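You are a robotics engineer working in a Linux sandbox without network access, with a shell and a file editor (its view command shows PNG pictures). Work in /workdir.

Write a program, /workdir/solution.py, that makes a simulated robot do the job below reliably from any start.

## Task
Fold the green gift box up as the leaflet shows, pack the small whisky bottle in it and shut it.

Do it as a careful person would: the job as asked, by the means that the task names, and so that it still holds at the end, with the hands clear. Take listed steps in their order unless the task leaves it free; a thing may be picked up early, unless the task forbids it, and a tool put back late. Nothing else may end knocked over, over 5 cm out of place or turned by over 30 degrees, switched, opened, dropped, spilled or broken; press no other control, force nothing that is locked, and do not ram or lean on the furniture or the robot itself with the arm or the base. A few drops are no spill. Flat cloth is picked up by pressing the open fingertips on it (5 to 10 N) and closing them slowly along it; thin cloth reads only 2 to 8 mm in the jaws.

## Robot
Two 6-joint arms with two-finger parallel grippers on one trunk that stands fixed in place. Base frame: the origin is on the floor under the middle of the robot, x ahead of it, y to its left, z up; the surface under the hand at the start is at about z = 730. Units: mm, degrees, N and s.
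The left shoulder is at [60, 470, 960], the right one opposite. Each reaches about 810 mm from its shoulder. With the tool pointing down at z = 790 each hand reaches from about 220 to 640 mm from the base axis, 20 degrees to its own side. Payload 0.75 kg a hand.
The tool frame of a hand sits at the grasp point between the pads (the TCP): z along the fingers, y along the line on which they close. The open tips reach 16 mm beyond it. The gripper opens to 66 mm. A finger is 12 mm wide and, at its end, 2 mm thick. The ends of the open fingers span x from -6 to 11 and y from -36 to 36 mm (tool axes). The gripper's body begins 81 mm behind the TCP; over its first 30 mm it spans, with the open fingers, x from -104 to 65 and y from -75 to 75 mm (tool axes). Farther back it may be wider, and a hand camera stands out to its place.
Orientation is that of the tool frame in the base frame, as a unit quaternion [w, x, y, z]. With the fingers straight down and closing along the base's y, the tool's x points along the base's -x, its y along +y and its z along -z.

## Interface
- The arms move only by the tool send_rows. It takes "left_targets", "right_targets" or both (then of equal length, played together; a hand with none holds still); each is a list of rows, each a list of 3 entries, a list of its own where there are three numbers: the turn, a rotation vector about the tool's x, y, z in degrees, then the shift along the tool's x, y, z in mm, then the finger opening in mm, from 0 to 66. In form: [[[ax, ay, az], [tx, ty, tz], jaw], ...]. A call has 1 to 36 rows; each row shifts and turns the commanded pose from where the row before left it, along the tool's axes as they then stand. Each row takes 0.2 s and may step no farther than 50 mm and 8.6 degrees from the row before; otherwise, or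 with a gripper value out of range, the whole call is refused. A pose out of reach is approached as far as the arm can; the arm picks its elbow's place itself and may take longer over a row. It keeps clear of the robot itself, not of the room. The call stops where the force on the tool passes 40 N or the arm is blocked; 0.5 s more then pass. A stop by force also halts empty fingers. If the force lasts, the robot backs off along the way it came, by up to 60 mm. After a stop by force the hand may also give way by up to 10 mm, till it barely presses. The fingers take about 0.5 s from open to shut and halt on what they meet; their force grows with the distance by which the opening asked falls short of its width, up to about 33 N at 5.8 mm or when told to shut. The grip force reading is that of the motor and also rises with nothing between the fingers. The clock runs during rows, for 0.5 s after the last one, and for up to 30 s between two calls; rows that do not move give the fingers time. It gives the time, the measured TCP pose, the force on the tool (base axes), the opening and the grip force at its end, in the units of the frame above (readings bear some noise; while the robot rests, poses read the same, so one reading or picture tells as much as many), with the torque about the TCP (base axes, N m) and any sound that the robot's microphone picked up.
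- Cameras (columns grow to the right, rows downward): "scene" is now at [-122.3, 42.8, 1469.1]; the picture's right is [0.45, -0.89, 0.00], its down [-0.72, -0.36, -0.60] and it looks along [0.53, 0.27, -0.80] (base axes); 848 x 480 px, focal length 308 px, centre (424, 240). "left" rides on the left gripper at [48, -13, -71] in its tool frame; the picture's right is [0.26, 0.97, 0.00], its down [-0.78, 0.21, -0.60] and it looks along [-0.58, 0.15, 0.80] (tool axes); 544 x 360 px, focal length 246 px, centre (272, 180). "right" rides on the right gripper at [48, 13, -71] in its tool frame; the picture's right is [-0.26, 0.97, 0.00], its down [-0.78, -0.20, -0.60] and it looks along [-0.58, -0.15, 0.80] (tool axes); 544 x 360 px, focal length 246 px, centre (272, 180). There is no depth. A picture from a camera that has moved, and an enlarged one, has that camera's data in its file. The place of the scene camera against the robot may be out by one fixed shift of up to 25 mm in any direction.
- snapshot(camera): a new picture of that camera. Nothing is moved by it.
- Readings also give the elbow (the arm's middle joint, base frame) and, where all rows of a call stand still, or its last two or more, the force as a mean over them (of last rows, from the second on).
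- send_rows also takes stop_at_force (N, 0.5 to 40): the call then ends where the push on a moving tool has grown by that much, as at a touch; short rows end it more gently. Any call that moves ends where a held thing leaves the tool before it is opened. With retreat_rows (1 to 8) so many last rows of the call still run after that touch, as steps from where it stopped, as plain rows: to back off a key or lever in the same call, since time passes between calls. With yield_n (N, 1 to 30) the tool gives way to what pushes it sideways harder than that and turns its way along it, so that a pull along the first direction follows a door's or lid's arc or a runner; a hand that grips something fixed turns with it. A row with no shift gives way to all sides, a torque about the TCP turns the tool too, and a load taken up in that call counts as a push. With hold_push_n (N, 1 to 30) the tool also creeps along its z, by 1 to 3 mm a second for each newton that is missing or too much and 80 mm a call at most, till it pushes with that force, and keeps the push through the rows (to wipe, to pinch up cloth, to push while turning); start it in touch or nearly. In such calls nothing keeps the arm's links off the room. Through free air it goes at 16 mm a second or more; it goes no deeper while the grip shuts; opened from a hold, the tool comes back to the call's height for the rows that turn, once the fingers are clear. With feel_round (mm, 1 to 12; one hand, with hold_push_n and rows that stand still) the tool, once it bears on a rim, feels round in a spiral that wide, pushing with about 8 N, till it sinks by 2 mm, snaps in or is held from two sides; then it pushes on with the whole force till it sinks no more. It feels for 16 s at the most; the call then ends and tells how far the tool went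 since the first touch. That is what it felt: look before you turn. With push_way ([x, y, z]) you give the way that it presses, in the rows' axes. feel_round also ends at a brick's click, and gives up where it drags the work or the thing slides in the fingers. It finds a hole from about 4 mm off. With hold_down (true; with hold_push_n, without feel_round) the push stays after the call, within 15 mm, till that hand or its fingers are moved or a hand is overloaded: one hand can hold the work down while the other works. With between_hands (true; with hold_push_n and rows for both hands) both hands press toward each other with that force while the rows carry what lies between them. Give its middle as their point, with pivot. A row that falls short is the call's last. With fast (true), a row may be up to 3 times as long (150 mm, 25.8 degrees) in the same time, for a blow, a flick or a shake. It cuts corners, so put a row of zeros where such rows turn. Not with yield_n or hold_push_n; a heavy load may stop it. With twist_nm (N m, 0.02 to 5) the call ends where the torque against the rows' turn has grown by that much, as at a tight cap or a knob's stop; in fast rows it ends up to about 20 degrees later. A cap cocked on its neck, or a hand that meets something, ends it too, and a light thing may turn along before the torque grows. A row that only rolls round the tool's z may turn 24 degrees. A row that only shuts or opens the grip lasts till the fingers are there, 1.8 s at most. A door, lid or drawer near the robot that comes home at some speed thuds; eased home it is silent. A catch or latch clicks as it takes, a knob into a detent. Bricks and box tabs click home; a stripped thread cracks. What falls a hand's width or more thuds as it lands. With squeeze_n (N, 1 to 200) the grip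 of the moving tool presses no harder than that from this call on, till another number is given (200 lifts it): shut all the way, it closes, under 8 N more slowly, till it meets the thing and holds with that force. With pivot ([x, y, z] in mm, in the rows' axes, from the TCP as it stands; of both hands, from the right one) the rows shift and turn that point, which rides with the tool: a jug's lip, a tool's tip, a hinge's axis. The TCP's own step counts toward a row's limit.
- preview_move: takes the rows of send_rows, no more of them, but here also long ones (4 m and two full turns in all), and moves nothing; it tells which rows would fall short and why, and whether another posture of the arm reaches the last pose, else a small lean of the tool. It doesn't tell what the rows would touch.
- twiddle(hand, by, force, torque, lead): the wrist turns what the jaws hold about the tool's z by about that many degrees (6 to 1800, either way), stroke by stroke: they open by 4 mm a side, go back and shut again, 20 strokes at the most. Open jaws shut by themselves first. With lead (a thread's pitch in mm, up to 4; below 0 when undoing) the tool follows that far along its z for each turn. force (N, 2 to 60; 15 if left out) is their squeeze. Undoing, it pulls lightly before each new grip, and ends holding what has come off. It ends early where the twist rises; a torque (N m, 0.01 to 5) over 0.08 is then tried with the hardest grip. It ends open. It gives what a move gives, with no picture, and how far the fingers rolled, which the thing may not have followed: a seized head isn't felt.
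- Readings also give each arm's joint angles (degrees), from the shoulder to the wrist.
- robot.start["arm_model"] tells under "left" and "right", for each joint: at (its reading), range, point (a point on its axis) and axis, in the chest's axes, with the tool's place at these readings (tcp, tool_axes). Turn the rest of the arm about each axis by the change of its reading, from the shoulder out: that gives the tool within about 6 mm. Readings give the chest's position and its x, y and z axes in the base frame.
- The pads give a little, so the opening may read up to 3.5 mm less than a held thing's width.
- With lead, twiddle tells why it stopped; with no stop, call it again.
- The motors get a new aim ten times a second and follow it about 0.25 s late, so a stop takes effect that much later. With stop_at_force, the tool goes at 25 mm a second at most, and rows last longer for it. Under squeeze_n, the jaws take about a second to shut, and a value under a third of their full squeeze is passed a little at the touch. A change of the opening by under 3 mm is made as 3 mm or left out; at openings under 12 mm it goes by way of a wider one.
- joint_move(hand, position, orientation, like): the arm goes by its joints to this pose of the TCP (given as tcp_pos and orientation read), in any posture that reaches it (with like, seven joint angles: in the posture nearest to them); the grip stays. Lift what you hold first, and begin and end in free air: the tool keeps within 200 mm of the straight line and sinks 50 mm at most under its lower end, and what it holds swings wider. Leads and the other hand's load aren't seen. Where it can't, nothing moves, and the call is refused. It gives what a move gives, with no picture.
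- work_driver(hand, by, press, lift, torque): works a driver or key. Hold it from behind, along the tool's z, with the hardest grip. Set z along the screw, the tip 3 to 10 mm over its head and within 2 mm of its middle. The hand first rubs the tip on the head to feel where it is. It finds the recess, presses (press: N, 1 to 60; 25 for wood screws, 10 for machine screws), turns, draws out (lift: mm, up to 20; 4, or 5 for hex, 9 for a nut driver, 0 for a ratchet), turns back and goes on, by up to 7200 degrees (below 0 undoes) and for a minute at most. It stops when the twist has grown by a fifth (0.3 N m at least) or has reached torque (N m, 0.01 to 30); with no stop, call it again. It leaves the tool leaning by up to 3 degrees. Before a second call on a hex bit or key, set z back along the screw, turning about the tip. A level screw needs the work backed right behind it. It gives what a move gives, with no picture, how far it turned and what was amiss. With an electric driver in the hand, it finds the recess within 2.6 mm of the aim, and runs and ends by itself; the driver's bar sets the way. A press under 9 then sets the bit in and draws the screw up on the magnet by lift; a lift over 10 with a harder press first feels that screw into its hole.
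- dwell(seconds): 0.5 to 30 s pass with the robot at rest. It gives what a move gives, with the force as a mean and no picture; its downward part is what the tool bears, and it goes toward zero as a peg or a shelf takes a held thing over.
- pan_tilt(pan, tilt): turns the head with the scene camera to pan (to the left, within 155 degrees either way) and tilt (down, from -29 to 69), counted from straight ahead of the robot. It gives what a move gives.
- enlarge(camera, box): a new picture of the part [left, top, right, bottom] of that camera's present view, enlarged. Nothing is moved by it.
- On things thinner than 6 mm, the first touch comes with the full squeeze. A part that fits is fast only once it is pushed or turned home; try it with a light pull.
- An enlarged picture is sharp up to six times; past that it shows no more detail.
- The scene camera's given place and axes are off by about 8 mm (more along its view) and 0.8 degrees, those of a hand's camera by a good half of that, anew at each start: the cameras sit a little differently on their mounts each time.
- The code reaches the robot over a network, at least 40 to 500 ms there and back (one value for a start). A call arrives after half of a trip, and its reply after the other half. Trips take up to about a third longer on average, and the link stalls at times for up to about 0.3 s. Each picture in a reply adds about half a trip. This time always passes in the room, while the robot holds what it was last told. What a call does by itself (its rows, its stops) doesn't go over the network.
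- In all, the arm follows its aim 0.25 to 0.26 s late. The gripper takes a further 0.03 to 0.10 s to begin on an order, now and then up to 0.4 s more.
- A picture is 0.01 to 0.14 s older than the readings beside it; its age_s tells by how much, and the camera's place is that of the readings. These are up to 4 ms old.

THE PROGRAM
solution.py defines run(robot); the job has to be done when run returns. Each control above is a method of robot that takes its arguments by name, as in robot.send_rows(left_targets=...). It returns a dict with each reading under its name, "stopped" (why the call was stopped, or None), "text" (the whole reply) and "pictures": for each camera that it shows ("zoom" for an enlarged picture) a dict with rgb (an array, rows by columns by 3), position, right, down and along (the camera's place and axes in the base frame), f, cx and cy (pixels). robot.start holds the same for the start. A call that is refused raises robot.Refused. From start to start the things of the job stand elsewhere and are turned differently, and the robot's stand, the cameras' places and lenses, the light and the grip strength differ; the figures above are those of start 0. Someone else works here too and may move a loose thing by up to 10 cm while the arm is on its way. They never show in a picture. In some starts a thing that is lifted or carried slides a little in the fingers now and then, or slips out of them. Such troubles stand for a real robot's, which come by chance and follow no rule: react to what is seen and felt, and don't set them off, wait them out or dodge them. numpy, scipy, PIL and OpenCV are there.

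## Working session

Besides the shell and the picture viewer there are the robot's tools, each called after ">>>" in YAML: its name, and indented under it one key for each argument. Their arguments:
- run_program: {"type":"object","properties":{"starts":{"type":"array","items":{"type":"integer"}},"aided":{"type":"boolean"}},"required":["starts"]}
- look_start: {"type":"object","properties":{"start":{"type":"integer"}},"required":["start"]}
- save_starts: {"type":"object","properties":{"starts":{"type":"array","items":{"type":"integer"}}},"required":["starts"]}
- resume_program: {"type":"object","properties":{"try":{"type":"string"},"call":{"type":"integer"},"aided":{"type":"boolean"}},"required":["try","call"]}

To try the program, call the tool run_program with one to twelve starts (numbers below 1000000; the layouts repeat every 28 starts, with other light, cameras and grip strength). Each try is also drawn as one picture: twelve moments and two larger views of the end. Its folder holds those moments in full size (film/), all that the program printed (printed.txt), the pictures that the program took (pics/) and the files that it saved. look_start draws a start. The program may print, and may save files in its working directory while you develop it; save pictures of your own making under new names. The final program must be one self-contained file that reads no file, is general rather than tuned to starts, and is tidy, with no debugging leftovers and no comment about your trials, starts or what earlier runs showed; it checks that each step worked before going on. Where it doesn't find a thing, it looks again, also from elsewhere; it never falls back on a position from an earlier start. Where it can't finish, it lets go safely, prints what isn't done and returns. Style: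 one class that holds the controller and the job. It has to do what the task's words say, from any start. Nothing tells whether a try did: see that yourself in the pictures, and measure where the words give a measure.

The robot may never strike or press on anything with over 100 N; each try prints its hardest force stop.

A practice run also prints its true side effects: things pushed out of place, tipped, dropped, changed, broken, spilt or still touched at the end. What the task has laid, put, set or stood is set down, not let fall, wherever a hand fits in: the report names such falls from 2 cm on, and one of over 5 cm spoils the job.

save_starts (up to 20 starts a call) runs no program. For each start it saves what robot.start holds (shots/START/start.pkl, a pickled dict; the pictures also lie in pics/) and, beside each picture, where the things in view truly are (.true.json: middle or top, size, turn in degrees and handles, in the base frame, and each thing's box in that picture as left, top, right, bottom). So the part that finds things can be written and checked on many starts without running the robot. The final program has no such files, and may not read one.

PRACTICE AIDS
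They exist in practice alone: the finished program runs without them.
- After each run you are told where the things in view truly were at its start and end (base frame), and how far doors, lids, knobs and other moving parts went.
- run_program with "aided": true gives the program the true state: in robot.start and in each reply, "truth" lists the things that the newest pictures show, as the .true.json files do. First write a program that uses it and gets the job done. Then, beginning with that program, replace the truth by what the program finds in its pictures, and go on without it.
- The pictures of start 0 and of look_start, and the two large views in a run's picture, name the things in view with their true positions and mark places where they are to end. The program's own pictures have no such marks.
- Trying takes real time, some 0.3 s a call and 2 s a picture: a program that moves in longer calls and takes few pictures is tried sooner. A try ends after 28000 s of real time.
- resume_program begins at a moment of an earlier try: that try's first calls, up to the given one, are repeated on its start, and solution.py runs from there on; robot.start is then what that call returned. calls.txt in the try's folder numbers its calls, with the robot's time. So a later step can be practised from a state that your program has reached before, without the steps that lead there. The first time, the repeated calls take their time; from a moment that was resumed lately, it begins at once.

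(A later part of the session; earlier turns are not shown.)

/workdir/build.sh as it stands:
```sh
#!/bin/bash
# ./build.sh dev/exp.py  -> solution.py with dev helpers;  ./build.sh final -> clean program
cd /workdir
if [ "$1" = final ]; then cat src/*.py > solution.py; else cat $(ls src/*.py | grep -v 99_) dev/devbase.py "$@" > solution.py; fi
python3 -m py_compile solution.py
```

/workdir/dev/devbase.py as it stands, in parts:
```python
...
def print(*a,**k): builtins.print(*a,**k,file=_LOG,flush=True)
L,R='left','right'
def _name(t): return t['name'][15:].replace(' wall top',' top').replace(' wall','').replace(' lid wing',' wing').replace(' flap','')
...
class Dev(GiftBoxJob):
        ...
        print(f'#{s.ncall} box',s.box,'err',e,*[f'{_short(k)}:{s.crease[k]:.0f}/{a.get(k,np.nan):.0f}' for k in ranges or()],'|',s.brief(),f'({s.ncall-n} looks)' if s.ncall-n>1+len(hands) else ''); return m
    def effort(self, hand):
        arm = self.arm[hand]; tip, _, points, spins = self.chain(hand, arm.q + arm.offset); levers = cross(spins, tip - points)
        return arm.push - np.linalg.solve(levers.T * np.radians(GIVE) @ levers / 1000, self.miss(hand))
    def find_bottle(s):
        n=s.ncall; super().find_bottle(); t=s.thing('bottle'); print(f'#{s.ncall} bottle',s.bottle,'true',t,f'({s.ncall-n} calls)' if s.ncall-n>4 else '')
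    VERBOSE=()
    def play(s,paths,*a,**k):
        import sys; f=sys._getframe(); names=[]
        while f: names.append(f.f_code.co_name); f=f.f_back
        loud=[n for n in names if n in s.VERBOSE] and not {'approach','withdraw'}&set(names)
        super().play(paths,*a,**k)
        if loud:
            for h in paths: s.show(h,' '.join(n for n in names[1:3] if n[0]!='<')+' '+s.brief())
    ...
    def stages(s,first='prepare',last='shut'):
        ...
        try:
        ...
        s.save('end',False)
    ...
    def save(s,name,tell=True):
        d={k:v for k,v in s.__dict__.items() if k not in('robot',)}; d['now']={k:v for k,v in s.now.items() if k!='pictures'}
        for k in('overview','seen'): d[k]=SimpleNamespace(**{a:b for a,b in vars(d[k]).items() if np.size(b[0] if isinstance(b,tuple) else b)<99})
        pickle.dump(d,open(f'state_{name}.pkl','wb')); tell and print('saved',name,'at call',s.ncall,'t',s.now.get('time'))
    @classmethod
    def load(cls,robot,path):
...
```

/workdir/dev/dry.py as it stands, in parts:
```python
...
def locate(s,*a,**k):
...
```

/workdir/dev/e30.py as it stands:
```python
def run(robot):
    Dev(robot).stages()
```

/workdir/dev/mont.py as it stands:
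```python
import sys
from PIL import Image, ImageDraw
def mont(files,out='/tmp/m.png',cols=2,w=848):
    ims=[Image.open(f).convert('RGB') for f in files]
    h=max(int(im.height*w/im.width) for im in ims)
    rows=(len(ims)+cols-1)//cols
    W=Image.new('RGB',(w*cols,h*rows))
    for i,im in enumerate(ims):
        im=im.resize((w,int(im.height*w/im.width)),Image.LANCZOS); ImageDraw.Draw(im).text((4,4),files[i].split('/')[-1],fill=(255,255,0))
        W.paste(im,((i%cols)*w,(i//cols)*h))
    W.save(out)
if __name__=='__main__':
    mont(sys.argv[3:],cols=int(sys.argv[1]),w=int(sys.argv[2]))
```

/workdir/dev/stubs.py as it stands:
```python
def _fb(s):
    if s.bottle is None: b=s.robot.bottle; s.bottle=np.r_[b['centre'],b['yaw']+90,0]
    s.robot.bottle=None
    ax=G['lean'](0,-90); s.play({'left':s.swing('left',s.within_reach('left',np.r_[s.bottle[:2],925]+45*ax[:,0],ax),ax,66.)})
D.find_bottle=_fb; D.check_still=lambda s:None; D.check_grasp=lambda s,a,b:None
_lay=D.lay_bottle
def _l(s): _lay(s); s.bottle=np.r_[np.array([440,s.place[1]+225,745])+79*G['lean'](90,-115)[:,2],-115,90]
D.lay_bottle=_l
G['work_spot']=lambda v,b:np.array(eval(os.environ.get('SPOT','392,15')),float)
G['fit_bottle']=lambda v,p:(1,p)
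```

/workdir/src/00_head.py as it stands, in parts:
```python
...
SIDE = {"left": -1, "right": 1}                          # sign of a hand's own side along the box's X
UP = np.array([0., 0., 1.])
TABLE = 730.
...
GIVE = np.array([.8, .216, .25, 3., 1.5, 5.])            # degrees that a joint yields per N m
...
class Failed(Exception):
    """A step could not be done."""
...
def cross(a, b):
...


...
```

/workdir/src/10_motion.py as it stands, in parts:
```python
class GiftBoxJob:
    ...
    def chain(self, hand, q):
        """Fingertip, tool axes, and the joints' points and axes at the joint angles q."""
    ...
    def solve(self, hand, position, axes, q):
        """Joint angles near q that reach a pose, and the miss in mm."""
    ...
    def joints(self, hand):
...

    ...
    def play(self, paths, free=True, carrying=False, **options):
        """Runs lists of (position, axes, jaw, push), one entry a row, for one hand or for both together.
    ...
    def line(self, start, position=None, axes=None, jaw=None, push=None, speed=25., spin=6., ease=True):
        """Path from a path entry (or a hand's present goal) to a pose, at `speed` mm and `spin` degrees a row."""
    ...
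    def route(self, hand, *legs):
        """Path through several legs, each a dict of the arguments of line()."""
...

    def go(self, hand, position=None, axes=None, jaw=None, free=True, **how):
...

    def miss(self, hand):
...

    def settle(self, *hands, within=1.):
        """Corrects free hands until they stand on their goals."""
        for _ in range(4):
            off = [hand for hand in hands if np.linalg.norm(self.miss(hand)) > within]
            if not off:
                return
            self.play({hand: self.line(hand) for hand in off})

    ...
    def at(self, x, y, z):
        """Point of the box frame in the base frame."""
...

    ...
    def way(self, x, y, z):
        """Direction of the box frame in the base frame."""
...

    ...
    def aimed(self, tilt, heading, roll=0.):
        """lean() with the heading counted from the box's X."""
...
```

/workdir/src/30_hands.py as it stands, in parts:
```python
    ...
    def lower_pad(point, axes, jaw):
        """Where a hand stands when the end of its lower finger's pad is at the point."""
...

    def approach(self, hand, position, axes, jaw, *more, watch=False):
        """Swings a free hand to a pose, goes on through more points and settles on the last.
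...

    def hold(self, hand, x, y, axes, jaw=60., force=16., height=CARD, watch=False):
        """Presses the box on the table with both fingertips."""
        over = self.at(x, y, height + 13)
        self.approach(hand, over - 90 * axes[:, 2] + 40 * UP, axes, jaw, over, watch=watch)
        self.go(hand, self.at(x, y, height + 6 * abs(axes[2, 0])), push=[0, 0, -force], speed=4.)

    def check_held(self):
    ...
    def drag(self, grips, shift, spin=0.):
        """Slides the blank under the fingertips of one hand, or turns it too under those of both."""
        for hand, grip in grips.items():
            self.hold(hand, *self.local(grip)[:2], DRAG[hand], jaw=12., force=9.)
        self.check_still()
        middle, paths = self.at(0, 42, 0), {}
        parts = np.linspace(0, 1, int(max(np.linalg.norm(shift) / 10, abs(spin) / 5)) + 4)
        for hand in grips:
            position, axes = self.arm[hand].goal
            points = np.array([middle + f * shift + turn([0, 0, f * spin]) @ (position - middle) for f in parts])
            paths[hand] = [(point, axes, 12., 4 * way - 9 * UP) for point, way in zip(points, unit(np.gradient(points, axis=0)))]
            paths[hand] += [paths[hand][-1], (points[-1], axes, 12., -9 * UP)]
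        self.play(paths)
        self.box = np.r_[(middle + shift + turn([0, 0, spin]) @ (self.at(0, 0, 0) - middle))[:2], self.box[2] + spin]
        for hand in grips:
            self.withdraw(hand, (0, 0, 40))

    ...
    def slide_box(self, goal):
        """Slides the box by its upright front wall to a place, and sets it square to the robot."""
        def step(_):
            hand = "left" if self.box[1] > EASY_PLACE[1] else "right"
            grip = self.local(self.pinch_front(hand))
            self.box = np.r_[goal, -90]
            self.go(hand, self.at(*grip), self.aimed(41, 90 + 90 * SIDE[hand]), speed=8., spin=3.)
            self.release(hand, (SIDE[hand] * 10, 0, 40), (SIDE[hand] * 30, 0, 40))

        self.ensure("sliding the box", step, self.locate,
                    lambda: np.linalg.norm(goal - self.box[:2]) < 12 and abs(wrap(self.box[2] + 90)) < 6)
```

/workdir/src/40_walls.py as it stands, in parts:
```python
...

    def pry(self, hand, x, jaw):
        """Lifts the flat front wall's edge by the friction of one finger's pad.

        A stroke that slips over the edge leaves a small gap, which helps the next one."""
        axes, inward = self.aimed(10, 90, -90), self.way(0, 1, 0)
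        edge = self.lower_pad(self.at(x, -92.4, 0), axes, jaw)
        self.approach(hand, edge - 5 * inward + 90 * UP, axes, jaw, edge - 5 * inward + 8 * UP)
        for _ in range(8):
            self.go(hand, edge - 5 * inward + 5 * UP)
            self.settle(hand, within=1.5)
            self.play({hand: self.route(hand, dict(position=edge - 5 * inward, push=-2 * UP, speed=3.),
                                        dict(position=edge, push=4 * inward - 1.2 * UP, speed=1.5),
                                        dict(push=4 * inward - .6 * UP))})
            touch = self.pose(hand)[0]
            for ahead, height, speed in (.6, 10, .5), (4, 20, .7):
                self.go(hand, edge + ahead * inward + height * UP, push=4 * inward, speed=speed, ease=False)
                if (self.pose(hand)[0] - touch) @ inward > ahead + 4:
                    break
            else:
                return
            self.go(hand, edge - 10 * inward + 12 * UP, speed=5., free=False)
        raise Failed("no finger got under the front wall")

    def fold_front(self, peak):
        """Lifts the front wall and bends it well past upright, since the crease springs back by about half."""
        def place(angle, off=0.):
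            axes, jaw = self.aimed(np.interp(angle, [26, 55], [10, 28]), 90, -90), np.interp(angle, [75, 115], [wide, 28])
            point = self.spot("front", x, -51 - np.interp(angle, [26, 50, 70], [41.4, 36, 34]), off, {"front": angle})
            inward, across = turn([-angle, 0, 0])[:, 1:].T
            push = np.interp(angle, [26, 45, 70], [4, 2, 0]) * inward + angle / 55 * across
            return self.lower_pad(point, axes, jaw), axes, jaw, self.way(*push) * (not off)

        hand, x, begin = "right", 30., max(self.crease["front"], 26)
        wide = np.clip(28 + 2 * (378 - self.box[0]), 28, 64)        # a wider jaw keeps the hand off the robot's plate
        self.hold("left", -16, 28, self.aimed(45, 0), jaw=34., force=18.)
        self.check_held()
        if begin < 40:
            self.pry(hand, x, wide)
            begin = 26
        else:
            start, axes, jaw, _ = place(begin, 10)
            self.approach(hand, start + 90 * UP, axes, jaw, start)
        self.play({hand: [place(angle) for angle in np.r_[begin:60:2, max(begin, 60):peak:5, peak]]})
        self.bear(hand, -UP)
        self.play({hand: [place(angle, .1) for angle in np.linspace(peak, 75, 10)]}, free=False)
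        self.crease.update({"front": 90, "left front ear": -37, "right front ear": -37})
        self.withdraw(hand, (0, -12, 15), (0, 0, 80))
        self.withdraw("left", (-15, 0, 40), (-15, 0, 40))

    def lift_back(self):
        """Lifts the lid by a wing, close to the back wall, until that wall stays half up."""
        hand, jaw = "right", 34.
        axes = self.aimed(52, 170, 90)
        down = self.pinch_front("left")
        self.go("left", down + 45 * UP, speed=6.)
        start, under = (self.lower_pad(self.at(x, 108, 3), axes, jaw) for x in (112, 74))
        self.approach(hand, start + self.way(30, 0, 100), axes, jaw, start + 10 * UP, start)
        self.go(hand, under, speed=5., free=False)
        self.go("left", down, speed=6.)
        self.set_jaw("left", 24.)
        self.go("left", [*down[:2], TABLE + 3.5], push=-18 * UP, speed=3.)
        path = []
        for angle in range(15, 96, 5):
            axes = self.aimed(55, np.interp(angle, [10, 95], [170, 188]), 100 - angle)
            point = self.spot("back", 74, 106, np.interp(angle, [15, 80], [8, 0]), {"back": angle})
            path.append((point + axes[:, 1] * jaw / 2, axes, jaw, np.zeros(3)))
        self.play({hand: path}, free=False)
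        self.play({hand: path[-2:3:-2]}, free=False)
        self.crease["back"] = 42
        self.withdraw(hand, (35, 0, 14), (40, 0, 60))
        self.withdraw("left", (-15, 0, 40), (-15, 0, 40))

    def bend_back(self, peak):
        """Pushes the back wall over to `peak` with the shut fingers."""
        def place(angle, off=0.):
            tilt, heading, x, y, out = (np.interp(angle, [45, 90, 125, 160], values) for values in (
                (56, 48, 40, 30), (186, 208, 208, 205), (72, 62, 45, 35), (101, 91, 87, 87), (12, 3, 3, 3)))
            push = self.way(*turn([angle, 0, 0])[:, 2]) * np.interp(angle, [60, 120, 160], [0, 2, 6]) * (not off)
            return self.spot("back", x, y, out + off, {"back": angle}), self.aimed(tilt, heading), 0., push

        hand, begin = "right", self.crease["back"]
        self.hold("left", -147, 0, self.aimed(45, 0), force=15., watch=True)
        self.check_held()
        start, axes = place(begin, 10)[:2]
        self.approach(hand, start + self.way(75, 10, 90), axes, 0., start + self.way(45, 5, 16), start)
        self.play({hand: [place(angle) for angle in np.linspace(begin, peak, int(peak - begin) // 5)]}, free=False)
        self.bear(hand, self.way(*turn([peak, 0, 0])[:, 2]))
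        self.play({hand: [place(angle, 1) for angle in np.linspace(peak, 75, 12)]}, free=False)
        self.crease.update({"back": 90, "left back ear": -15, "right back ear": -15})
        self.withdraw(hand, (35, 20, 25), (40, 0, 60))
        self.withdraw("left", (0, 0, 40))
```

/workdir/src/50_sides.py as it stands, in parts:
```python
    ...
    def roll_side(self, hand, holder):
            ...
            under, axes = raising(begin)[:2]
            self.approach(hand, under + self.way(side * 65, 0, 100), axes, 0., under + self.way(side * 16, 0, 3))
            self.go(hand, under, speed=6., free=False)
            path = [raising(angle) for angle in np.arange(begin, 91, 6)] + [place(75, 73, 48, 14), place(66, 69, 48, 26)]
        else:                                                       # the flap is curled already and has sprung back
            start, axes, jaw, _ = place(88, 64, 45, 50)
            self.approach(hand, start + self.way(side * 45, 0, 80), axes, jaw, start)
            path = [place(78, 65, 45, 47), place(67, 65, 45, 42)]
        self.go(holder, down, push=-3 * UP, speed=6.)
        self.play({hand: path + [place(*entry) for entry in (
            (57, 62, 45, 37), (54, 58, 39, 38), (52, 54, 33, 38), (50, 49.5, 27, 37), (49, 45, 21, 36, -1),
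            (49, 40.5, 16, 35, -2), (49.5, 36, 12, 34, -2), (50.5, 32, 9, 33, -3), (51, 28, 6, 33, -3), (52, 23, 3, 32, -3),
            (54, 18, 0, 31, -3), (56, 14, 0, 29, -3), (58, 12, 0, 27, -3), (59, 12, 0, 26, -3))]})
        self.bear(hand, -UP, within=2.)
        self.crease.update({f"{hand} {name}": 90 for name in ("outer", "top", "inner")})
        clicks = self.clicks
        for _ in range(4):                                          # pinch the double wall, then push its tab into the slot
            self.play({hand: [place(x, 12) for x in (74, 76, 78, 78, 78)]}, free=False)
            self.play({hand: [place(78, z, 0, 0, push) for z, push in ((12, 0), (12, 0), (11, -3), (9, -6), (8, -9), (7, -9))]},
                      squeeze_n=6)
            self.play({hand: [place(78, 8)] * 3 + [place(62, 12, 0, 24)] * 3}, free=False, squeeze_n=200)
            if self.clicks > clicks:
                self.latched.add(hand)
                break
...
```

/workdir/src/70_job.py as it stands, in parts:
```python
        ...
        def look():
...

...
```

```bash
cd /workdir && sed -n '/#489 == sliding/,$p' runs/048_start4/log.txt | cut -c1-130; sed -n '/#308 == sliding/,/#321/p' runs/048_start4/log.txt | cut -c1-130; sed -n '/#160 == front/,/#207 box/p' runs/048_start9/log.txt | grep -v "settle\|-8[0-9]\.[0-9] " | cut -c1-130;  sed -n '/#288 == right/,/#324 box/p' runs/048_start9/log.txt | cut -c1-130
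```

```text
#489 == sliding the box 0
#497 set_jaw pinch  r at [ 16.6 -49.9  13.7] miss [ 1.6  1.1 -0.1] E [-1.4  0.4 -1. ] w 1.3
#498 go step  r at [ 23.2 -41.6  13.7] miss [ 8.2  9.4 -0.1] E [-7.7  1.1 -4.7] w 1.3
#499 set_jaw release  r at [ 19.  -48.6  12.6] miss [ 4.   2.4 -1.2] E [-4.   1.1 -1.9] w 26.5
#502 box [398.    0.6 -92.3] err [-1.5 -1.   0.2] |  
#502 == sliding the box 1
#510 set_jaw pinch  r at [ 17.  -51.3  13.1] miss [ 2.  -0.3 -0.7] E [-3.   1.3 -1.7] w 1.4
#511 go step  r at [ 23.5 -42.7  13.3] miss [ 8.5  8.3 -0.5] E [-8.5  1.6 -5.1] w 1.4
#512 set_jaw release  r at [ 18.1 -49.7  11.8] miss [ 3.1  1.3 -2. ] E [-2.2  0.5 -0.3] w 26.5
#515 box [394.9  -0.6 -93.8] err [-1.7 -1.   0.2] |  
#515 == sliding the box 2
#520 set_jaw pinch  r at [ 15.8 -51.   12.9] miss [ 0.8  0.  -0.9] E [-0.3  0.1  0.3] w 1.1
#521 go step  r at [ 19.8 -47.6  12.8] miss [ 4.8  3.4 -1. ] E [-4.9  1.2 -2.6] w 1.1
#522 set_jaw release  r at [ 18.3 -56.1   7.3] miss [ 3.3 -5.1 -6.5] E [-1.6  1.5  2.5] w 25.9
#525 box [387.8  -1.6 -91. ] err [-1.7 -1.1  0.1] |  
#525 == sliding the box 3
#530 set_jaw pinch  r at [ 16.3 -51.6  11.8] miss [ 1.3 -0.6 -2. ] E [-0.1  0.1  1.1] w 1.1
#531 go step  r at [ 20.2 -49.8  11.5] miss [ 5.2  1.2 -2.3] E [-5.6  1.9 -2.4] w 1.1
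#532 set_jaw release  r at [ 18.9 -54.6   7.6] miss [ 3.9 -3.6 -6.2] E [-2.   1.3  2.2] w 26.1
#535 box [391.7  -1.1 -91.2] err [-1.3 -0.6  0.2] |  
END FAILED fold_lid_flaps sliding the box did not come right
#308 == sliding the box 0
#316 set_jaw pinch front=90 r at [ 17.4 -52.   13. ] miss [ 2.4  0.  -0.7] E [-4.9  1.  -3.7] w 0.7
#317 go step  r at [ 18.5 -58.2  12.6] miss [ 3.5 -6.1 -1.2] E [-9.   5.4 -6.4] w 0.7
#318 set_jaw release front=88 r at [ 21.5 -55.8   9.5] miss [ 6.5 -3.7 -4.2] E [-8.4  4.3 -3.7] w 25.7
#321 box [381.8 -30.4 -89.7] err [-1.2 -1.1  0.3] |  
#160 == front 0
#166 go hold  l at [-18.3  28.7   7.7] miss [-2.3  0.7  1.9] E [  4.7   2.3 -22.7] w 34.6
#167 box [364.3  64.4 -87.4] err [-2.7  1.5 -0.1] |  
#173 go pry  r at [ 29.7 -70.5  10. ] miss [-0.3 -0.2  0.2] E [ 0.   0.  -0.1] w 55.1
#174 pry fold_front  r at [ 31.6 -64.    4.2] miss [ 1.6  1.3 -0.6] E [-0.4  3.8 -0.3] w 55.9
#175 go pry  r at [ 33.7 -63.7   5.3] miss [ 3.7  1.  -9.5] E [2.  2.1 7.8] w 55.9
#176 go pry  r at [ 42.4 -42.2  17.6] miss [12.4 19.1 -7.2] E [ 0.3 -0.6  6.6] w 55.1
#177 go pry  r at [ 33.4 -74.1   8.6] miss [ 3.4  1.2 -8.2] E [ 1.6 -1.6  6.8] w 55.1
#178 go pry  r at [ 31.1 -71.1   8.3] miss [ 1.1 -0.7 -1.5] E [-0.2  0.1  0.8] w 55.1
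#180 pry fold_front  r at [ 33.3 -63.2   4.2] miss [ 3.3  2.1 -0.6] E [-1.2  4.  -0.9] w 55.9
#181 go pry front=2 r at [ 33.7 -62.9   5.9] miss [ 3.7  1.8 -8.9] E [1.9 2.1 7.5] w 55.9
#182 go pry front=0 r at [ 41.6 -39.9  19.7] miss [11.6 21.5 -5.1] E [ 0.5 -1.   5.5] w 55.1
#183 go pry  r at [ 31.9 -73.8  11.1] miss [ 1.9  1.5 -5.7] E [ 1.6 -1.5  5.1] w 55.1
#184 go pry  r at [ 29.9 -69.7  11.2] miss [-0.1  0.6  1.4] E [-0.4  0.2 -1.2] w 55.1
#186 pry fold_front  r at [ 32.4 -62.3   4.5] miss [ 2.4  3.  -0.3] E [-0.6  3.6 -0.5] w 55.9
#187 go pry  r at [ 33.9 -62.4   5.3] miss [ 3.9  2.3 -9.5] E [2.1 1.8 8.1] w 55.9
#188 go pry  r at [ 41.  -41.3  18.3] miss [11.  20.1 -6.5] E [ 1.  -1.1  6.7] w 55.1
#189 go pry  r at [ 33.9 -73.5  11.1] miss [ 3.9  1.9 -5.7] E [ 0.4 -1.1  4.4] w 55.1
#190 go pry  r at [ 31.1 -69.2  10.7] miss [1.1 1.1 0.9] E [-0.8  0.2 -1.1] w 55.1
#193 pry fold_front  r at [ 33.7 -62.3   4.3] miss [ 3.7  3.  -0.5] E [-1.3  3.8 -0.8] w 55.9
#194 go pry front=4 r at [ 33.7 -62.    6.7] miss [ 3.7  2.8 -8. ] E [1.8 2.  6.9] w 55.9
#195 go pry front=14 r at [ 33.5 -61.   14.1] miss [  3.5   0.3 -10.6] E [2.2 2.1 8.6] w 55.6
#197 fold_front front=148 lfe=-21 rfe=-21 r at [28.8 -6.3 25.3] miss [-1.2  0.2  6.7] E [-2.2  2.9 -8.1] w 28.1
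#198 go bear front=152 lfe=-32 rfe=-32 r at [29.  -5.2 23.5] miss [-1.   1.4  4.9] E [-1.1  1.8 -9.1] w 27.8
#199 go bear front=155 lfe=-44 rfe=-44 r at [29.  -4.6 22. ] miss [-1.   2.   3.4] E [ -0.1   0.9 -10.5] w 27.3
#200 go bear front=160 lfe=-65 rfe=-65 r at [29.6 -4.3 18.8] miss [-0.4  2.2  0.2] E [  1.   -0.2 -10.3] w 27.3
#201 fold_front front=88 lfe=-34 rfe=-34 r at [ 32.2 -36.3  40.2] miss [ 2.2  0.1 -6.1] E [ 1.2 -1.4  4.3] w 55.1
#207 box [367.1  63.3 -86.5] err [-1.9  1.6  0.1] front:91/88 lfe:-32/-34 rfe:-33/nan |  
#288 == right front ear and right back ear 0
#292 go hold  l at [-148.7   -0.8    5.5] miss [-1.7 -0.8  1. ] E [  2.7   1.9 -20. ] w 65.9
#293 box [387.4  68.9 -89.6] err [-2.1  1.6  0.1] |  
#299 fold_flap fold_ears front=85 rfe=127 r at [ 58.7 -42.7  15.1] miss [ 0.3 -3.1 -1.9] E [-0.9  1.   0.2] w 41.9
#300 settle fold_flap  r at [ 57.8 -42.3  20.9] miss [-0.6 -2.6  3.9] E [-5.7  3.2 -5.5] w 41.9
#301 settle fold_flap  r at [ 61.6 -45.5  13.6] miss [ 3.2 -5.9 -3.4] E [-6.9  4.1 -3.1] w 41.9
#302 settle fold_flap  r at [ 58.7 -42.5  15.2] miss [ 0.3 -2.8 -1.8] E [-0.8  0.9  0.2] w 41.9
#303 settle fold_flap  r at [ 59.1 -42.5  18.7] miss [ 0.7 -2.8  1.8] E [-5.8  3.2 -4.6] w 41.9
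#304 fold_flap fold_ears rfe=161 r at [ 58.8 -50.   18.8] miss [ 0.4 -3.1  1.8] E [-5.6  3.1 -4.5] w 10.3
#305 fold_flap fold_ears rfe=84 r at [ 98.4 -44.3  20.9] miss [-2.  -4.7  3.9] E [-4.2  3.2 -5.1] w 41.3
#308 box [388.   68.9 -89.5] err [-1.9  1.6  0. ] |  
#312 fold_flap fold_ears rbe=117 r at [63.3 39.9 14.3] miss [ 4.9 -0.4 -2.7] E [-5.   2.7 -1.8] w 42.1
#313 settle fold_flap rbe=120 r at [61.5 41.1 15.2] miss [ 3.1  0.8 -1.7] E [-2.4  1.  -0.6] w 42.1
#314 settle fold_flap rbe=118 r at [61.5 38.6 14.1] miss [ 3.1 -1.6 -2.8] E [-3.2  2.  -0.8] w 42.1
#315 settle fold_flap  r at [60.3 37.6 13.5] miss [ 1.9 -2.7 -3.4] E [-1.8  1.4  0.2] w 42.1
#316 settle fold_flap  r at [61.3 38.6 13.7] miss [ 2.9 -1.7 -3.2] E [-2.7  1.6 -0.3] w 42.1
#317 fold_flap fold_ears back=88 rbe=156 r at [61.1 45.6 14.3] miss [ 2.7 -2.  -2.7] E [-3.   2.  -0.8] w 10.5
#318 fold_flap fold_ears back=85 rbe=82 r at [100.5  39.4  18.5] miss [ 0.1 -0.9  1.6] E [-2.   1.4 -2. ] w 41.3
#324 box [389.1  67.  -89.7] err [-2.1  1.7 -0.1] rfe:95/nan rbe:84/nan front:80/82 back:86/85 |  
```

```bash
cd /workdir && cp -r src bak/src_048
python3 - <<'EOF'
p='src/10_motion.py'; s=open(p).read()
s=s.replace('''    def settle(self, *hands''','''    def effort(self, hand):
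        """Force with which a hand bears on what it touches, from the push asked for and from how far it falls short."""
        arm = self.arm[hand]
        tip, _, points, spins = self.chain(hand, arm.q + arm.offset)
        levers = cross(spins, tip - points)
        return arm.push - np.linalg.solve(levers.T * np.radians(GIVE) @ levers / 1000, self.miss(hand))

    def settle(self, *hands''')
open(p,'w').write(s)

p='src/30_hands.py'; s=open(p).read()
s=s.replace('''        self.go(hand, self.at(x, y, height + 6 * abs(axes[2, 0])), push=[0, 0, -force], speed=4.)
''','''        self.press(hand, self.at(x, y, height + 1.5 + 6 * abs(axes[2, 0])), force)

    def press(self, hand, point, force):
        """Sets a hand down on a point and has it bear straight down with this force."""
        self.go(hand, point, push=-8 * UP, speed=4.)
        self.go(hand, push=np.clip(self.arm[hand].push - self.effort(hand), -8, 8) - force * UP)
''')
s=s.replace('''            self.go(hand, self.at(*grip), self.aimed(41, 90 + 90 * SIDE[hand]), speed=8., spin=3.)
''','''            axes = self.aimed(41, 90 + 90 * SIDE[hand])
            self.play({hand: self.route(hand, dict(position=self.arm[hand].goal[0] + 6 * UP, speed=3.),
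                                        dict(position=self.at(*grip) + 6 * UP, axes=axes, speed=8., spin=3.))})
            self.settle(hand, within=3.)
            self.go(hand, self.at(*grip), speed=3., free=False)
''').replace("np.linalg.norm(goal - self.box[:2]) < 12 and","np.linalg.norm(goal - self.box[:2]) < 14 and")
s=s.replace("jaw=60., force=16., height","jaw=60., force=19., height").replace("jaw=12., force=9.)","jaw=12., force=10.)")
open(p,'w').write(s)

p='src/40_walls.py'; s=open(p).read()
old=s[s.index("    def pry("):s.index("    def fold_front")]
new='''    def pry(self, hand, holder, x, jaw):
        """Pushes on the flat front wall's edge, against the holder, and lifts it by friction till it buckles up."""
        held = self.line(holder, push=self.arm[holder].push)[-1]
        for attempt in range(6):
            axes, inward = self.aimed(10, 90, -90), self.way(0, 1, 0)
            edge, force = self.lower_pad(self.at(x, -92.4, 0), axes, jaw), 8 * inward
            if attempt:
                self.play({hand: self.route(hand, *[dict(position=edge - 7 * inward + z * UP, speed=9.) for z in (26, 8)])})
                self.settle(hand, within=2.)
            else:
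                self.approach(hand, edge - 7 * inward + 90 * UP, axes, jaw, edge - 7 * inward + 8 * UP)
            path = self.route(hand, dict(position=edge - 7 * inward, push=-3 * UP, speed=3.),
                              dict(position=edge, push=force / 2 - 2 * UP, speed=1.5), dict(push=force - UP), dict(push=force),
                              dict(position=edge + 2 * inward + 20 * UP, push=force, speed=.8), dict(push=force / 3))
            self.play({hand: path, holder: [(*held[:3], held[3] - .6 * (entry[3] @ inward) * inward) for entry in path]})
            self.locate({"front": (0, 80)})
            if self.crease["front"] > 20:
                return
        raise Failed("no finger got under the front wall")

'''
s=s.replace(old,new)
s=s.replace('''        if begin < 40:
            self.pry(hand, x, wide)
            begin = 26
''','''        if self.crease["front"] < 18:
            self.pry(hand, "left", x, wide)
            begin = np.clip(self.crease["front"], 26, 50)
''').replace("jaw=34., force=18.)","jaw=34., force=21.)")
s=s.replace('''self.go("left", [*down[:2], TABLE + 3.5], push=-18 * UP, speed=3.)''','''self.press("left", [*down[:2], TABLE + 6], 19.)''')
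s=s.replace('''            tilt, heading, x, y, out = (np.interp(angle, [45, 90, 125, 160], values) for values in (
                (56, 48, 40, 30), (186, 208, 208, 205), (72, 62, 45, 35), (101, 91, 87, 87), (12, 3, 3, 3)))''','''            tilt, heading, x, y, out = (np.interp(angle, [45, 90, 115, 140, 160], values) for values in (
                (56, 48, 42, 36, 30), (186, 208, 208, 207, 205), (72, 56, 46, 40, 35), (104, 107, 104, 89, 87), (12, 3, 2, 3, 3)))''')
s=s.replace("self.aimed(45, 0), force=15., watch=True)","self.aimed(45, 0), jaw=66., watch=True)")
open(p,'w').write(s)

p='src/50_sides.py'; s=open(p).read()
old=s[s.index("            (54, 18, 0, 31, -3)"):s.index("            if self.clicks > clicks:")]
new='''            (54, 19, 0, 31, -2), (56, 17, 0, 29, -1), (58, 16, 0, 27, -1), (59, 16, 0, 26, -1))]})
        self.crease.update({f"{hand} {name}": 90 for name in ("outer", "top", "inner")})
        clicks = self.clicks
        for squeeze in 10, 14, 18, 14:                              # pinch the double wall, then push its tab into the slot
            self.go(hand, place(61, 18, 0, 24)[0], jaw=24., free=False)
            self.play({hand: [place(x, 18) for x in (74, 76, 78, 78, 78)]}, free=False)
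            self.play({hand: [place(78, z, 0, 0, -push * squeeze) for z, push in (
                (18, 0), (18, 0), (17, .3), (15, .6), (13, .8), (11, 1), (9, 1), (9, 1))]}, squeeze_n=squeeze)
            self.play({hand: [place(78, 9)] * 3 + [place(61, 12, 0, 24)] * 3}, free=False, squeeze_n=200)
'''
s=s.replace(old,new)
s=s.replace('''        self.go(holder, down, push=-3 * UP, speed=6.)
''','''        self.go(holder, down, push=-3 * UP, speed=6.)
''')
open(p,'w').write(s)

p='dev/devbase.py'; s=open(p).read()
a=s.index("    def effort(self"); b=s.index("    def find_bottle")
s=s[:a]+s[b:]
s=s.replace('''        super().play(paths,*a,**k)
''','''        q0={h:s.joints(h) for h in paths}
        super().play(paths,*a,**k)
        for h in paths:
            A=s.arm[h]; q=s.joints(h); _JL.append(dict(n=s.ncall,h=h,q0=q0[h],q=q,goal=A.q.copy(),way=A.way.copy(),sent=s.solve(h,*A.sent,q)[0],push=A.push.copy(),free=k.get('free',a[0] if a else True),by=names[1:5],bias=A.bias.copy(),band=A.band.copy(),F=s.now.get(h+'_force')))
''').replace("L,R='left','right'","L,R='left','right'; _JL=[]").replace("        pickle.dump(d,open(f'state_{name}.pkl','wb'));","        pickle.dump(_JL,open('joints.pkl','wb')); pickle.dump(d,open(f'state_{name}.pkl','wb'));")
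open(p,'w').write(s)
EOF
cat > dev/e33.py <<'EOF'
def run(robot):
    j=Dev.load(robot,'/workdir/runs/048_start26/state_182.pkl'); j.overview=j.look('scene')
    j.VERBOSE=('fold_front','lift_back','bend_back','roll_side','slide_box'); j.stages('raise_walls','roll_sides')
EOF
./build.sh dev/e30.py && sed -n 60,74p dev/dry.py | cut -c1-260; SPOT=392,15 LIM=10 python3 dev/dry.py -q 26 | cut -c1-300; tail -3 /tmp/dry/log.txt | cut -c1-200
```

```text
        names=[n for n in names if n not in('send_rows','call','play','go','run','<module>','settle','<lambda>','stages','logged','ensure','bring','prepare','raise_walls','fold_all_ears','roll_sides','fold_lid_flaps','pack','shut')]
        if bad and not QUIET: builtins.print('call',s.n+1,names[::-1],bad)
        for k,v in w.items():
            if v<s.worst.get(k,(LIM,))[0]: s.worst[k]=(round(float(v)),names[-1] if names else '',s.n+1)
        return s.rep(a=a)
    def pan_tilt(s,**k): return s.rep()
    def snapshot(s,**k): return s.rep()
    def dwell(s,**k): return s.rep()
D=G['Dev']
def locate(s,*a,**k):
    if s.box is None: s.box=s.robot.box
    s.seen=s.overview=types.SimpleNamespace(source='scene'); s.robot.n+=1; return 0.
D.locate=locate; D.look=lambda s,source,*a,**k:(s.robot.rep(),types.SimpleNamespace(source=source))[1]; D.sighting=lambda s,v:v; D.adjust=lambda s:None; D.peek=lambda s,*a,**k:None
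if os.path.exists('/workdir/dev/stubs.py'): exec(open('/workdir/dev/stubs.py').read())
_row=G['GiftBoxJob'].row
26  FAILED raise_walls front did not come r calls 250 time 601 {}
  !! 183 heard: click
  !! 186 heard: click
END FAILED raise_walls front did not come right
```

```bash
cd /workdir && python3 - <<'EOF'
p='dev/dry.py'; s=open(p).read()
s=s.replace("    if s.box is None: s.box=s.robot.box\n","    if s.box is None: s.box=s.robot.box\n    if a and a[0]=={'front':(0,80)}: s.crease['front']=40\n")
open(p,'w').write(s)
EOF
SPOT=392,15 LIM=10 python3 dev/dry.py -q 26 | cut -c1-300;SPOT=358,-38 LIM=10 python3 dev/dry.py -q 4 | cut -c1-300; SPOT=400,68 LIM=10 python3 dev/dry.py -q 9 | cut -c1-300; ./build.sh dev/e33.py
```

```text
26 ok calls 310 time 732 {'hands': (8, 'roll_side', 210), 'box left': (-3, 'fold_wing', 236), 'box right': (-3, 'fold_tuck', 273), 'tees right': (0, 'roll_side', 202)}
4 ok calls 315 time 743 {'plate right': (10, 'fold_front', 106), 'hands': (8, 'roll_side', 206), 'box left': (-3, 'fold_wing', 241), 'box right': (-3, 'fold_tuck', 278), 'tees right': (0, 'roll_side', 198)}
9 ok calls 318 time 753 {'hands': (8, 'roll_side', 209), 'box left': (-3, 'fold_wing', 244), 'box right': (-3, 'fold_tuck', 281), 'tees right': (0, 'roll_side', 201)}
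```

>>> resume_program:
  try: "048_start26"
  call: 182
  aided: true

```text
start 26: the program ran to its end; ended at 581 s after 113 calls; force stops 0; side effects: none; picture: runs/049_start26/film.png
truly, at the start (base frame, mm): green gift box middle [465.0, -133.0, 731.0], turned -179.0 degrees; small whisky bottle middle [488.0, 171.0, 796.0], turned 177.0 degrees; green gift box inside top [465.0, -137.0, 732.0], turned -179.0 degrees; green gift box right back ear middle [367.0, -205.0, 731.0], turned to 0.0 degrees (shut 90.0, open 0.0); green gift box right lid wing middle [380.0, -279.0, 731.0], turned to 0.0 degrees (shut 90.0, open 0.0); green gift box right wall top middle [340.0, -134.0, 731.0], turned to 0.0 degrees (shut 90.0, open 0.0); green gift box right inner wall middle [317.0, -135.0, 731.0], turned to 0.0 degrees (shut 90.0, open 0.0); green gift box right outer wall middle [363.0, -134.0, 731.0], turned to -0.0 degrees (shut 90.0, open 0.0); green gift box lid middle [467.0, -276.0, 731.0], turned to -0.0 degrees (shut 90.0, open 0.0); green gift box back wall middle [466.0, -205.0, 731.0], turned to -0.0 degrees (shut 90.0, open 0.0); green gift box tuck flap middle [468.0, -343.0, 731.0], turned to -0.0 degrees (shut 90.0, open 0.0); green gift box right front ear middle [364.0, -64.0, 731.0], turned to -0.0 degrees (shut 90.0, open 0.0); brass finial middle [363.0, 330.0, 743.0], turned 90.0 degrees; green gift box left lid wing middle [555.0, -277.0, 731.0], turned to 0.0 degrees (shut 90.0, open 0.0); green gift box front wall middle [464.0, -61.0, 731.0], turned to 0.0 degrees (shut 90.0, open 0.0); green gift box left back ear middle [566.0, -202.0, 731.0], turned to 0.0 degrees (shut 90.0, open 0.0)
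truly, at the end (base frame, mm): green gift box middle [390.0, -25.0, 739.0], turned -90.0 degrees; small whisky bottle middle [514.0, 218.0, 744.0], turned 142.0 degrees; green gift box inside top [394.0, -25.0, 740.0], turned -90.0 degrees; brass finial middle [363.0, 330.0, 743.0], turned 90.0 degrees; green gift box right inner wall middle [390.0, -173.0, 740.0], turned to -0.0 degrees (shut 90.0, open 0.0); green gift box right front ear middle [329.0, -120.0, 768.0], turned to -35.6 degrees (shut 90.0, open 0.0); green gift box right wall top middle [390.0, -150.0, 740.0], turned to 0.5 degrees (shut 90.0, open 0.0); green gift box left inner wall middle [391.0, 123.0, 740.0], turned to 0.1 degrees (shut 90.0, open 0.0); green gift box right outer wall middle [390.0, -127.0, 740.0], turned to 0.6 degrees (shut 90.0, open 0.0); brass finial middle [363.0, 400.0, 743.0], turned 90.0 degrees; green gift box left front ear middle [330.0, 72.0, 768.0], turned to -35.5 degrees (shut 90.0, open 0.0); green gift box left wall top middle [391.0, 101.0, 740.0], turned to 0.5 degrees (shut 90.0, open 0.0); end post middle [546.0, 305.0, 753.0], turned 90.0 degrees; green gift box right back ear middle [460.0, -125.0, 735.0], turned to 10.5 degrees (shut 90.0, open 0.0); green gift box left outer wall middle [391.0, 77.0, 739.0], turned to 0.3 degrees (shut 90.0, open 0.0); end post middle [546.0, 385.0, 753.0], turned 90.0 degrees
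truly, parts that move: green gift box right back ear turns from 90 (shut) to 0 (open) degrees: 0 at the start, 0 to 10.5 on the way, 10.5 at the end; green gift box right lid wing turns from 90 (shut) to 0 (open) degrees: 0 at the start, 0 to 7.4 on the way, 0.9 at the end; green gift box right wall top turns from 90 (shut) to 0 (open) degrees: 0 at the start, 0 to 0.7 on the way, 0.5 at the end; green gift box right inner wall turns from 90 (shut) to 0 (open) degrees: 0 at the start, 0 to 0 on the way, -0 at the end; green gift box right outer wall turns from 90 (shut) to 0 (open) degrees: -0 at the start, -0.1 to 0.6 on the way, 0.6 at the end; green gift box lid turns from 90 (shut) to 0 (open) degrees: -0 at the start, -1.7 to 0.8 on the way, -1.4 at the end; green gift box back wall turns from 90 (shut) to 0 (open) degrees: -0 at the start, -0.1 to 10.5 on the way, 10.5 at the end; green gift box tuck flap turns from 90 (shut) to 0 (open) degrees: -0 at the start, -0 to 0.1 on the way, 0.1 at the end
```

```bash
cd /workdir; cat runs/049_start26/log.txt | cut -c1-150; ls runs/049_start26/pics/*.png | tail -14 | xargs -n1 basename | tr '\n' ' '
```

```text
#183 == front 0
#189 go press  l at [-18.9  29.4   8.3] miss [-2.9  1.4  0.9] E [  3.5   1.7 -10.7] w 34.2
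#190 go press  l at [-18.8  29.    8.4] miss [-2.8  1.   1. ] E [  0.2   0.2 -21.2] w 33.6
#191 box [393.1 -24.3 -91.2] err [ 1.9 -3.  -0.1] |  
#198 pry fold_front  r at [ 32.5 -62.5  25.9] miss [ 2.5 14.1  3.5] E [ 0.3 -0.9 -0.9] w 27.7
#198 pry fold_front  l at [-19.1  28.6   8.5] miss [-2.7  0.3  1.1] E [  0.8  -0.9 -21.7] w 33.6
#199 box [392.5 -24.  -91.2] err [ 1.7 -3.  -0.1] front:1/0 |  
#200 pry fold_front  r at [ 29.3 -86.   12.4] miss [-0.7 -0.4  2. ] E [-0.6  0.6 -2.4] w 27.7
#201 settle pry  r at [ 28.8 -86.   11.5] miss [-1.2 -0.4  1.1] E [ 0.1  0.2 -1. ] w 27.7
#203 pry fold_front front=6 r at [ 34.1 -63.2  22. ] miss [ 4.1 13.4 -0.5] E [ 1.  -1.5  3. ] w 27.7
#203 pry fold_front  l at [-20.2  29.5   8.7] miss [-4.2  0.5  1.4] E [  2.8   0.2 -23.1] w 33.9
#204 box [395.9 -23.6 -89. ] err [ 1.7 -2.8 -0. ] front:7/6 |  
#205 pry fold_front  r at [ 29.4 -85.7   9.5] miss [-0.6 -0.1 -0.9] E [ 0.7 -0.4  1.5] w 27.7
#207 pry fold_front front=34 r at [ 32.3 -68.6  21.1] miss [ 2.3  8.  -1.3] E [ 1.3 -0.4  3.4] w 28.0
#207 pry fold_front  l at [-20.1  26.5   8.7] miss [-5.6  0.3  1.4] E [  5.    1.2 -24.5] w 33.6
#208 box [398.1 -22.9 -87.8] err [ 1.8 -2.9 -0.2] front:34/33 |  
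#209 fold_front front=152 lfe=-28 rfe=-28 r at [29.7 -9.6 22.9] miss [-0.3 -3.1  4.2] E [-3.3  5.1 -9.3] w 27.7
#210 go bear front=159 lfe=-60 rfe=-60 r at [29.8 -8.  19.5] miss [-0.2 -1.5  0.8] E [-0.9  2.2 -7.4] w 27.4
#211 go bear front=162 lfe=-72 rfe=-72 r at [29.9 -7.3 18.1] miss [-0.1 -0.7 -0.5] E [ 0.  1. -6.] w 27.4
#212 fold_front front=88 lfe=-36 rfe=-36 r at [ 31.8 -48.4  35.9] miss [ 1.8 -0.1 -4.1] E [ 0.9 -1.3  3.9] w 27.7
#218 box [400.5 -26.5 -87.6] err [ 2.5 -2.7 -0.1] front:90/nan lfe:-36/-36 rfe:-36/-36 |  
#218 == back 0
#224 set_jaw pinch front=90 l at [-14.8 -51.1  14.2] miss [ 0.2 -0.1  0.4] E [ 0.3  0.1 -0.4] w 0.8
#225 go lift_back front=82 l at [-15.  -51.5  53.9] miss [-0.  -0.5 -4.9] E [-5.  -2.1  5.8] w 0.8
#231 go lift_back  r at [ 65.1 112.   19.9] miss [1.4 2.2 3.5] E [-1.9  1.2 -2.7] w 33.6
#232 go lift_back front=95 l at [-15.3 -49.2  16.5] miss [-0.3  1.7  2.7] E [ 2.9  0.9 -3.4] w 0.8
#233 set_jaw lift_back front=88 l at [-14.2 -51.   14.8] miss [ 0.8 -0.1  1. ] E [-0.2 -0.  -0.4] w 23.8
#234 go press back=7 rw=6 l at [-15.9 -51.    7.2] miss [-0.9 -0.   1.2] E [  3.6   1.5 -11.1] w 23.2
#235 go press back=10 l at [-15.9 -51.    6.8] miss [-0.9 -0.1  0.8] E [ -0.5  -0.2 -18.4] w 23.5
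#236 lift_back rbe=10 rw=1 r at [76.5 29.4 57. ] miss [ 1.  -0.7  0.1] E [-1.   0.8 -0.8] w 33.6
#237 lift_back lid=-2 r at [65.3 89.9 48.8] miss [0.3 1.1 5. ] E [-2.1  1.7 -3.5] w 33.6
#243 box [413.5 -24.8 -86.5] err [11.6 -1.3  0.1] back:90/nan lid:4/nan front:101/nan |  
#243 == sliding the box 0
#247 set_jaw pinch  r at [ 14.5 -48.2  13.1] miss [-0.5  0.3 -0.4] E [ 1.2 -0.7  1.2] w 0.8
#248 step logged  r at [ 15.5 -48.   15.5] miss [ 0.5  0.4 -4. ] E [ 4.4 -2.3  5.9] w 1.1
#249 settle step  r at [ 14.9 -48.8  18.4] miss [-0.1 -0.4 -1.1] E [ 1.3 -0.5  1.6] w 0.8
#250 go step  r at [ 13.8 -47.7  15.2] miss [-1.2  0.7  1.6] E [ 0.5 -0.3 -0.7] w 0.8
#251 set_jaw release  r at [ 14.2 -47.4  15.5] miss [-0.8  1.1  1.9] E [-0.3  0.  -1.4] w 25.8
#254 box [402.3 -27.8 -90.6] err [11.5 -3.8 -0.2] |  
#254 == sliding the box 1
#261 set_jaw pinch  r at [ 15.3 -48.   14.3] miss [0.3 0.4 0.8] E [-1.   0.4 -1.2] w 0.8
#262 step logged front=82 r at [ 14.5 -45.8  20.6] miss [-0.5  2.6  1.1] E [ 1.5 -1.2  0.6] w 0.8
#263 go step front=85 r at [ 13.  -47.9  16.5] miss [-2.   0.5  3. ] E [-0.   0.1 -2. ] w 0.8
#264 set_jaw release  r at [ 12.7 -48.1  16.5] miss [-2.3  0.3  3. ] E [ 0.4 -0.1 -1.6] w 25.8
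#267 box [402.2 -24.3 -90.1] err [12.7 -2.1  0.2] |  
#267 == sliding the box 2
#275 set_jaw pinch  r at [ 13.9 -47.5  15.4] miss [-1.1  0.9  1.8] E [ 0.3 -0.3 -0.8] w 0.8
#276 step logged front=83 r at [ 15.3 -47.   19.8] miss [0.3 1.4 0.2] E [ 0.2 -0.4  0.1] w 0.8
#277 go step  r at [ 14.6 -47.1  15.7] miss [-0.4  1.4  2.2] E [-1.1  0.3 -2.2] w 0.8
#278 set_jaw release  r at [ 14.9 -47.5  15.4] miss [-0.1  1.   1.8] E [-1.4  0.5 -2.2] w 25.8
#281 box [403.2 -27.4 -90. ] err [13.2 -1.9 -0. ] |  
#281 == sliding the box 3
#289 set_jaw pinch  r at [ 14.1 -47.7  14.4] miss [-0.9  0.8  0.9] E [ 0.9 -0.5  0.2] w 0.8
#290 step logged front=83 r at [ 16.3 -47.2  18.7] miss [ 1.3  1.2 -0.8] E [-0.2 -0.3  0.5] w 0.8
#291 go step front=85 r at [ 14.4 -46.9  15.5] miss [-0.6  1.6  2. ] E [-0.4 -0.1 -1.5] w 0.8
#292 set_jaw release  r at [ 13.9 -49.1  14.8] miss [-1.1 -0.7  1.3] E [-0.2  0.3 -1. ] w 25.8
#295 box [403.5 -26.3 -90.2] err [13.  -1.8  0.1] |  
END FAILED fold_all_ears sliding the box did not come right
238_zoom.png 244_zoom.png 248_zoom.png 259_zoom.png 261_zoom.png 286_zoom.png 288_zoom.png 298_zoom.png 300_zoom.png 312_zoom.png 314_zoom.png 327_zoom.png 329_zoom.png 341_zoom.png 
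```

```bash
cd /workdir/runs/049_start26/pics && python3 ../../../dev/mont.py 3 620 $(ls *zoom.png | tail -17 | head -6)
```

```text
(no output)
```

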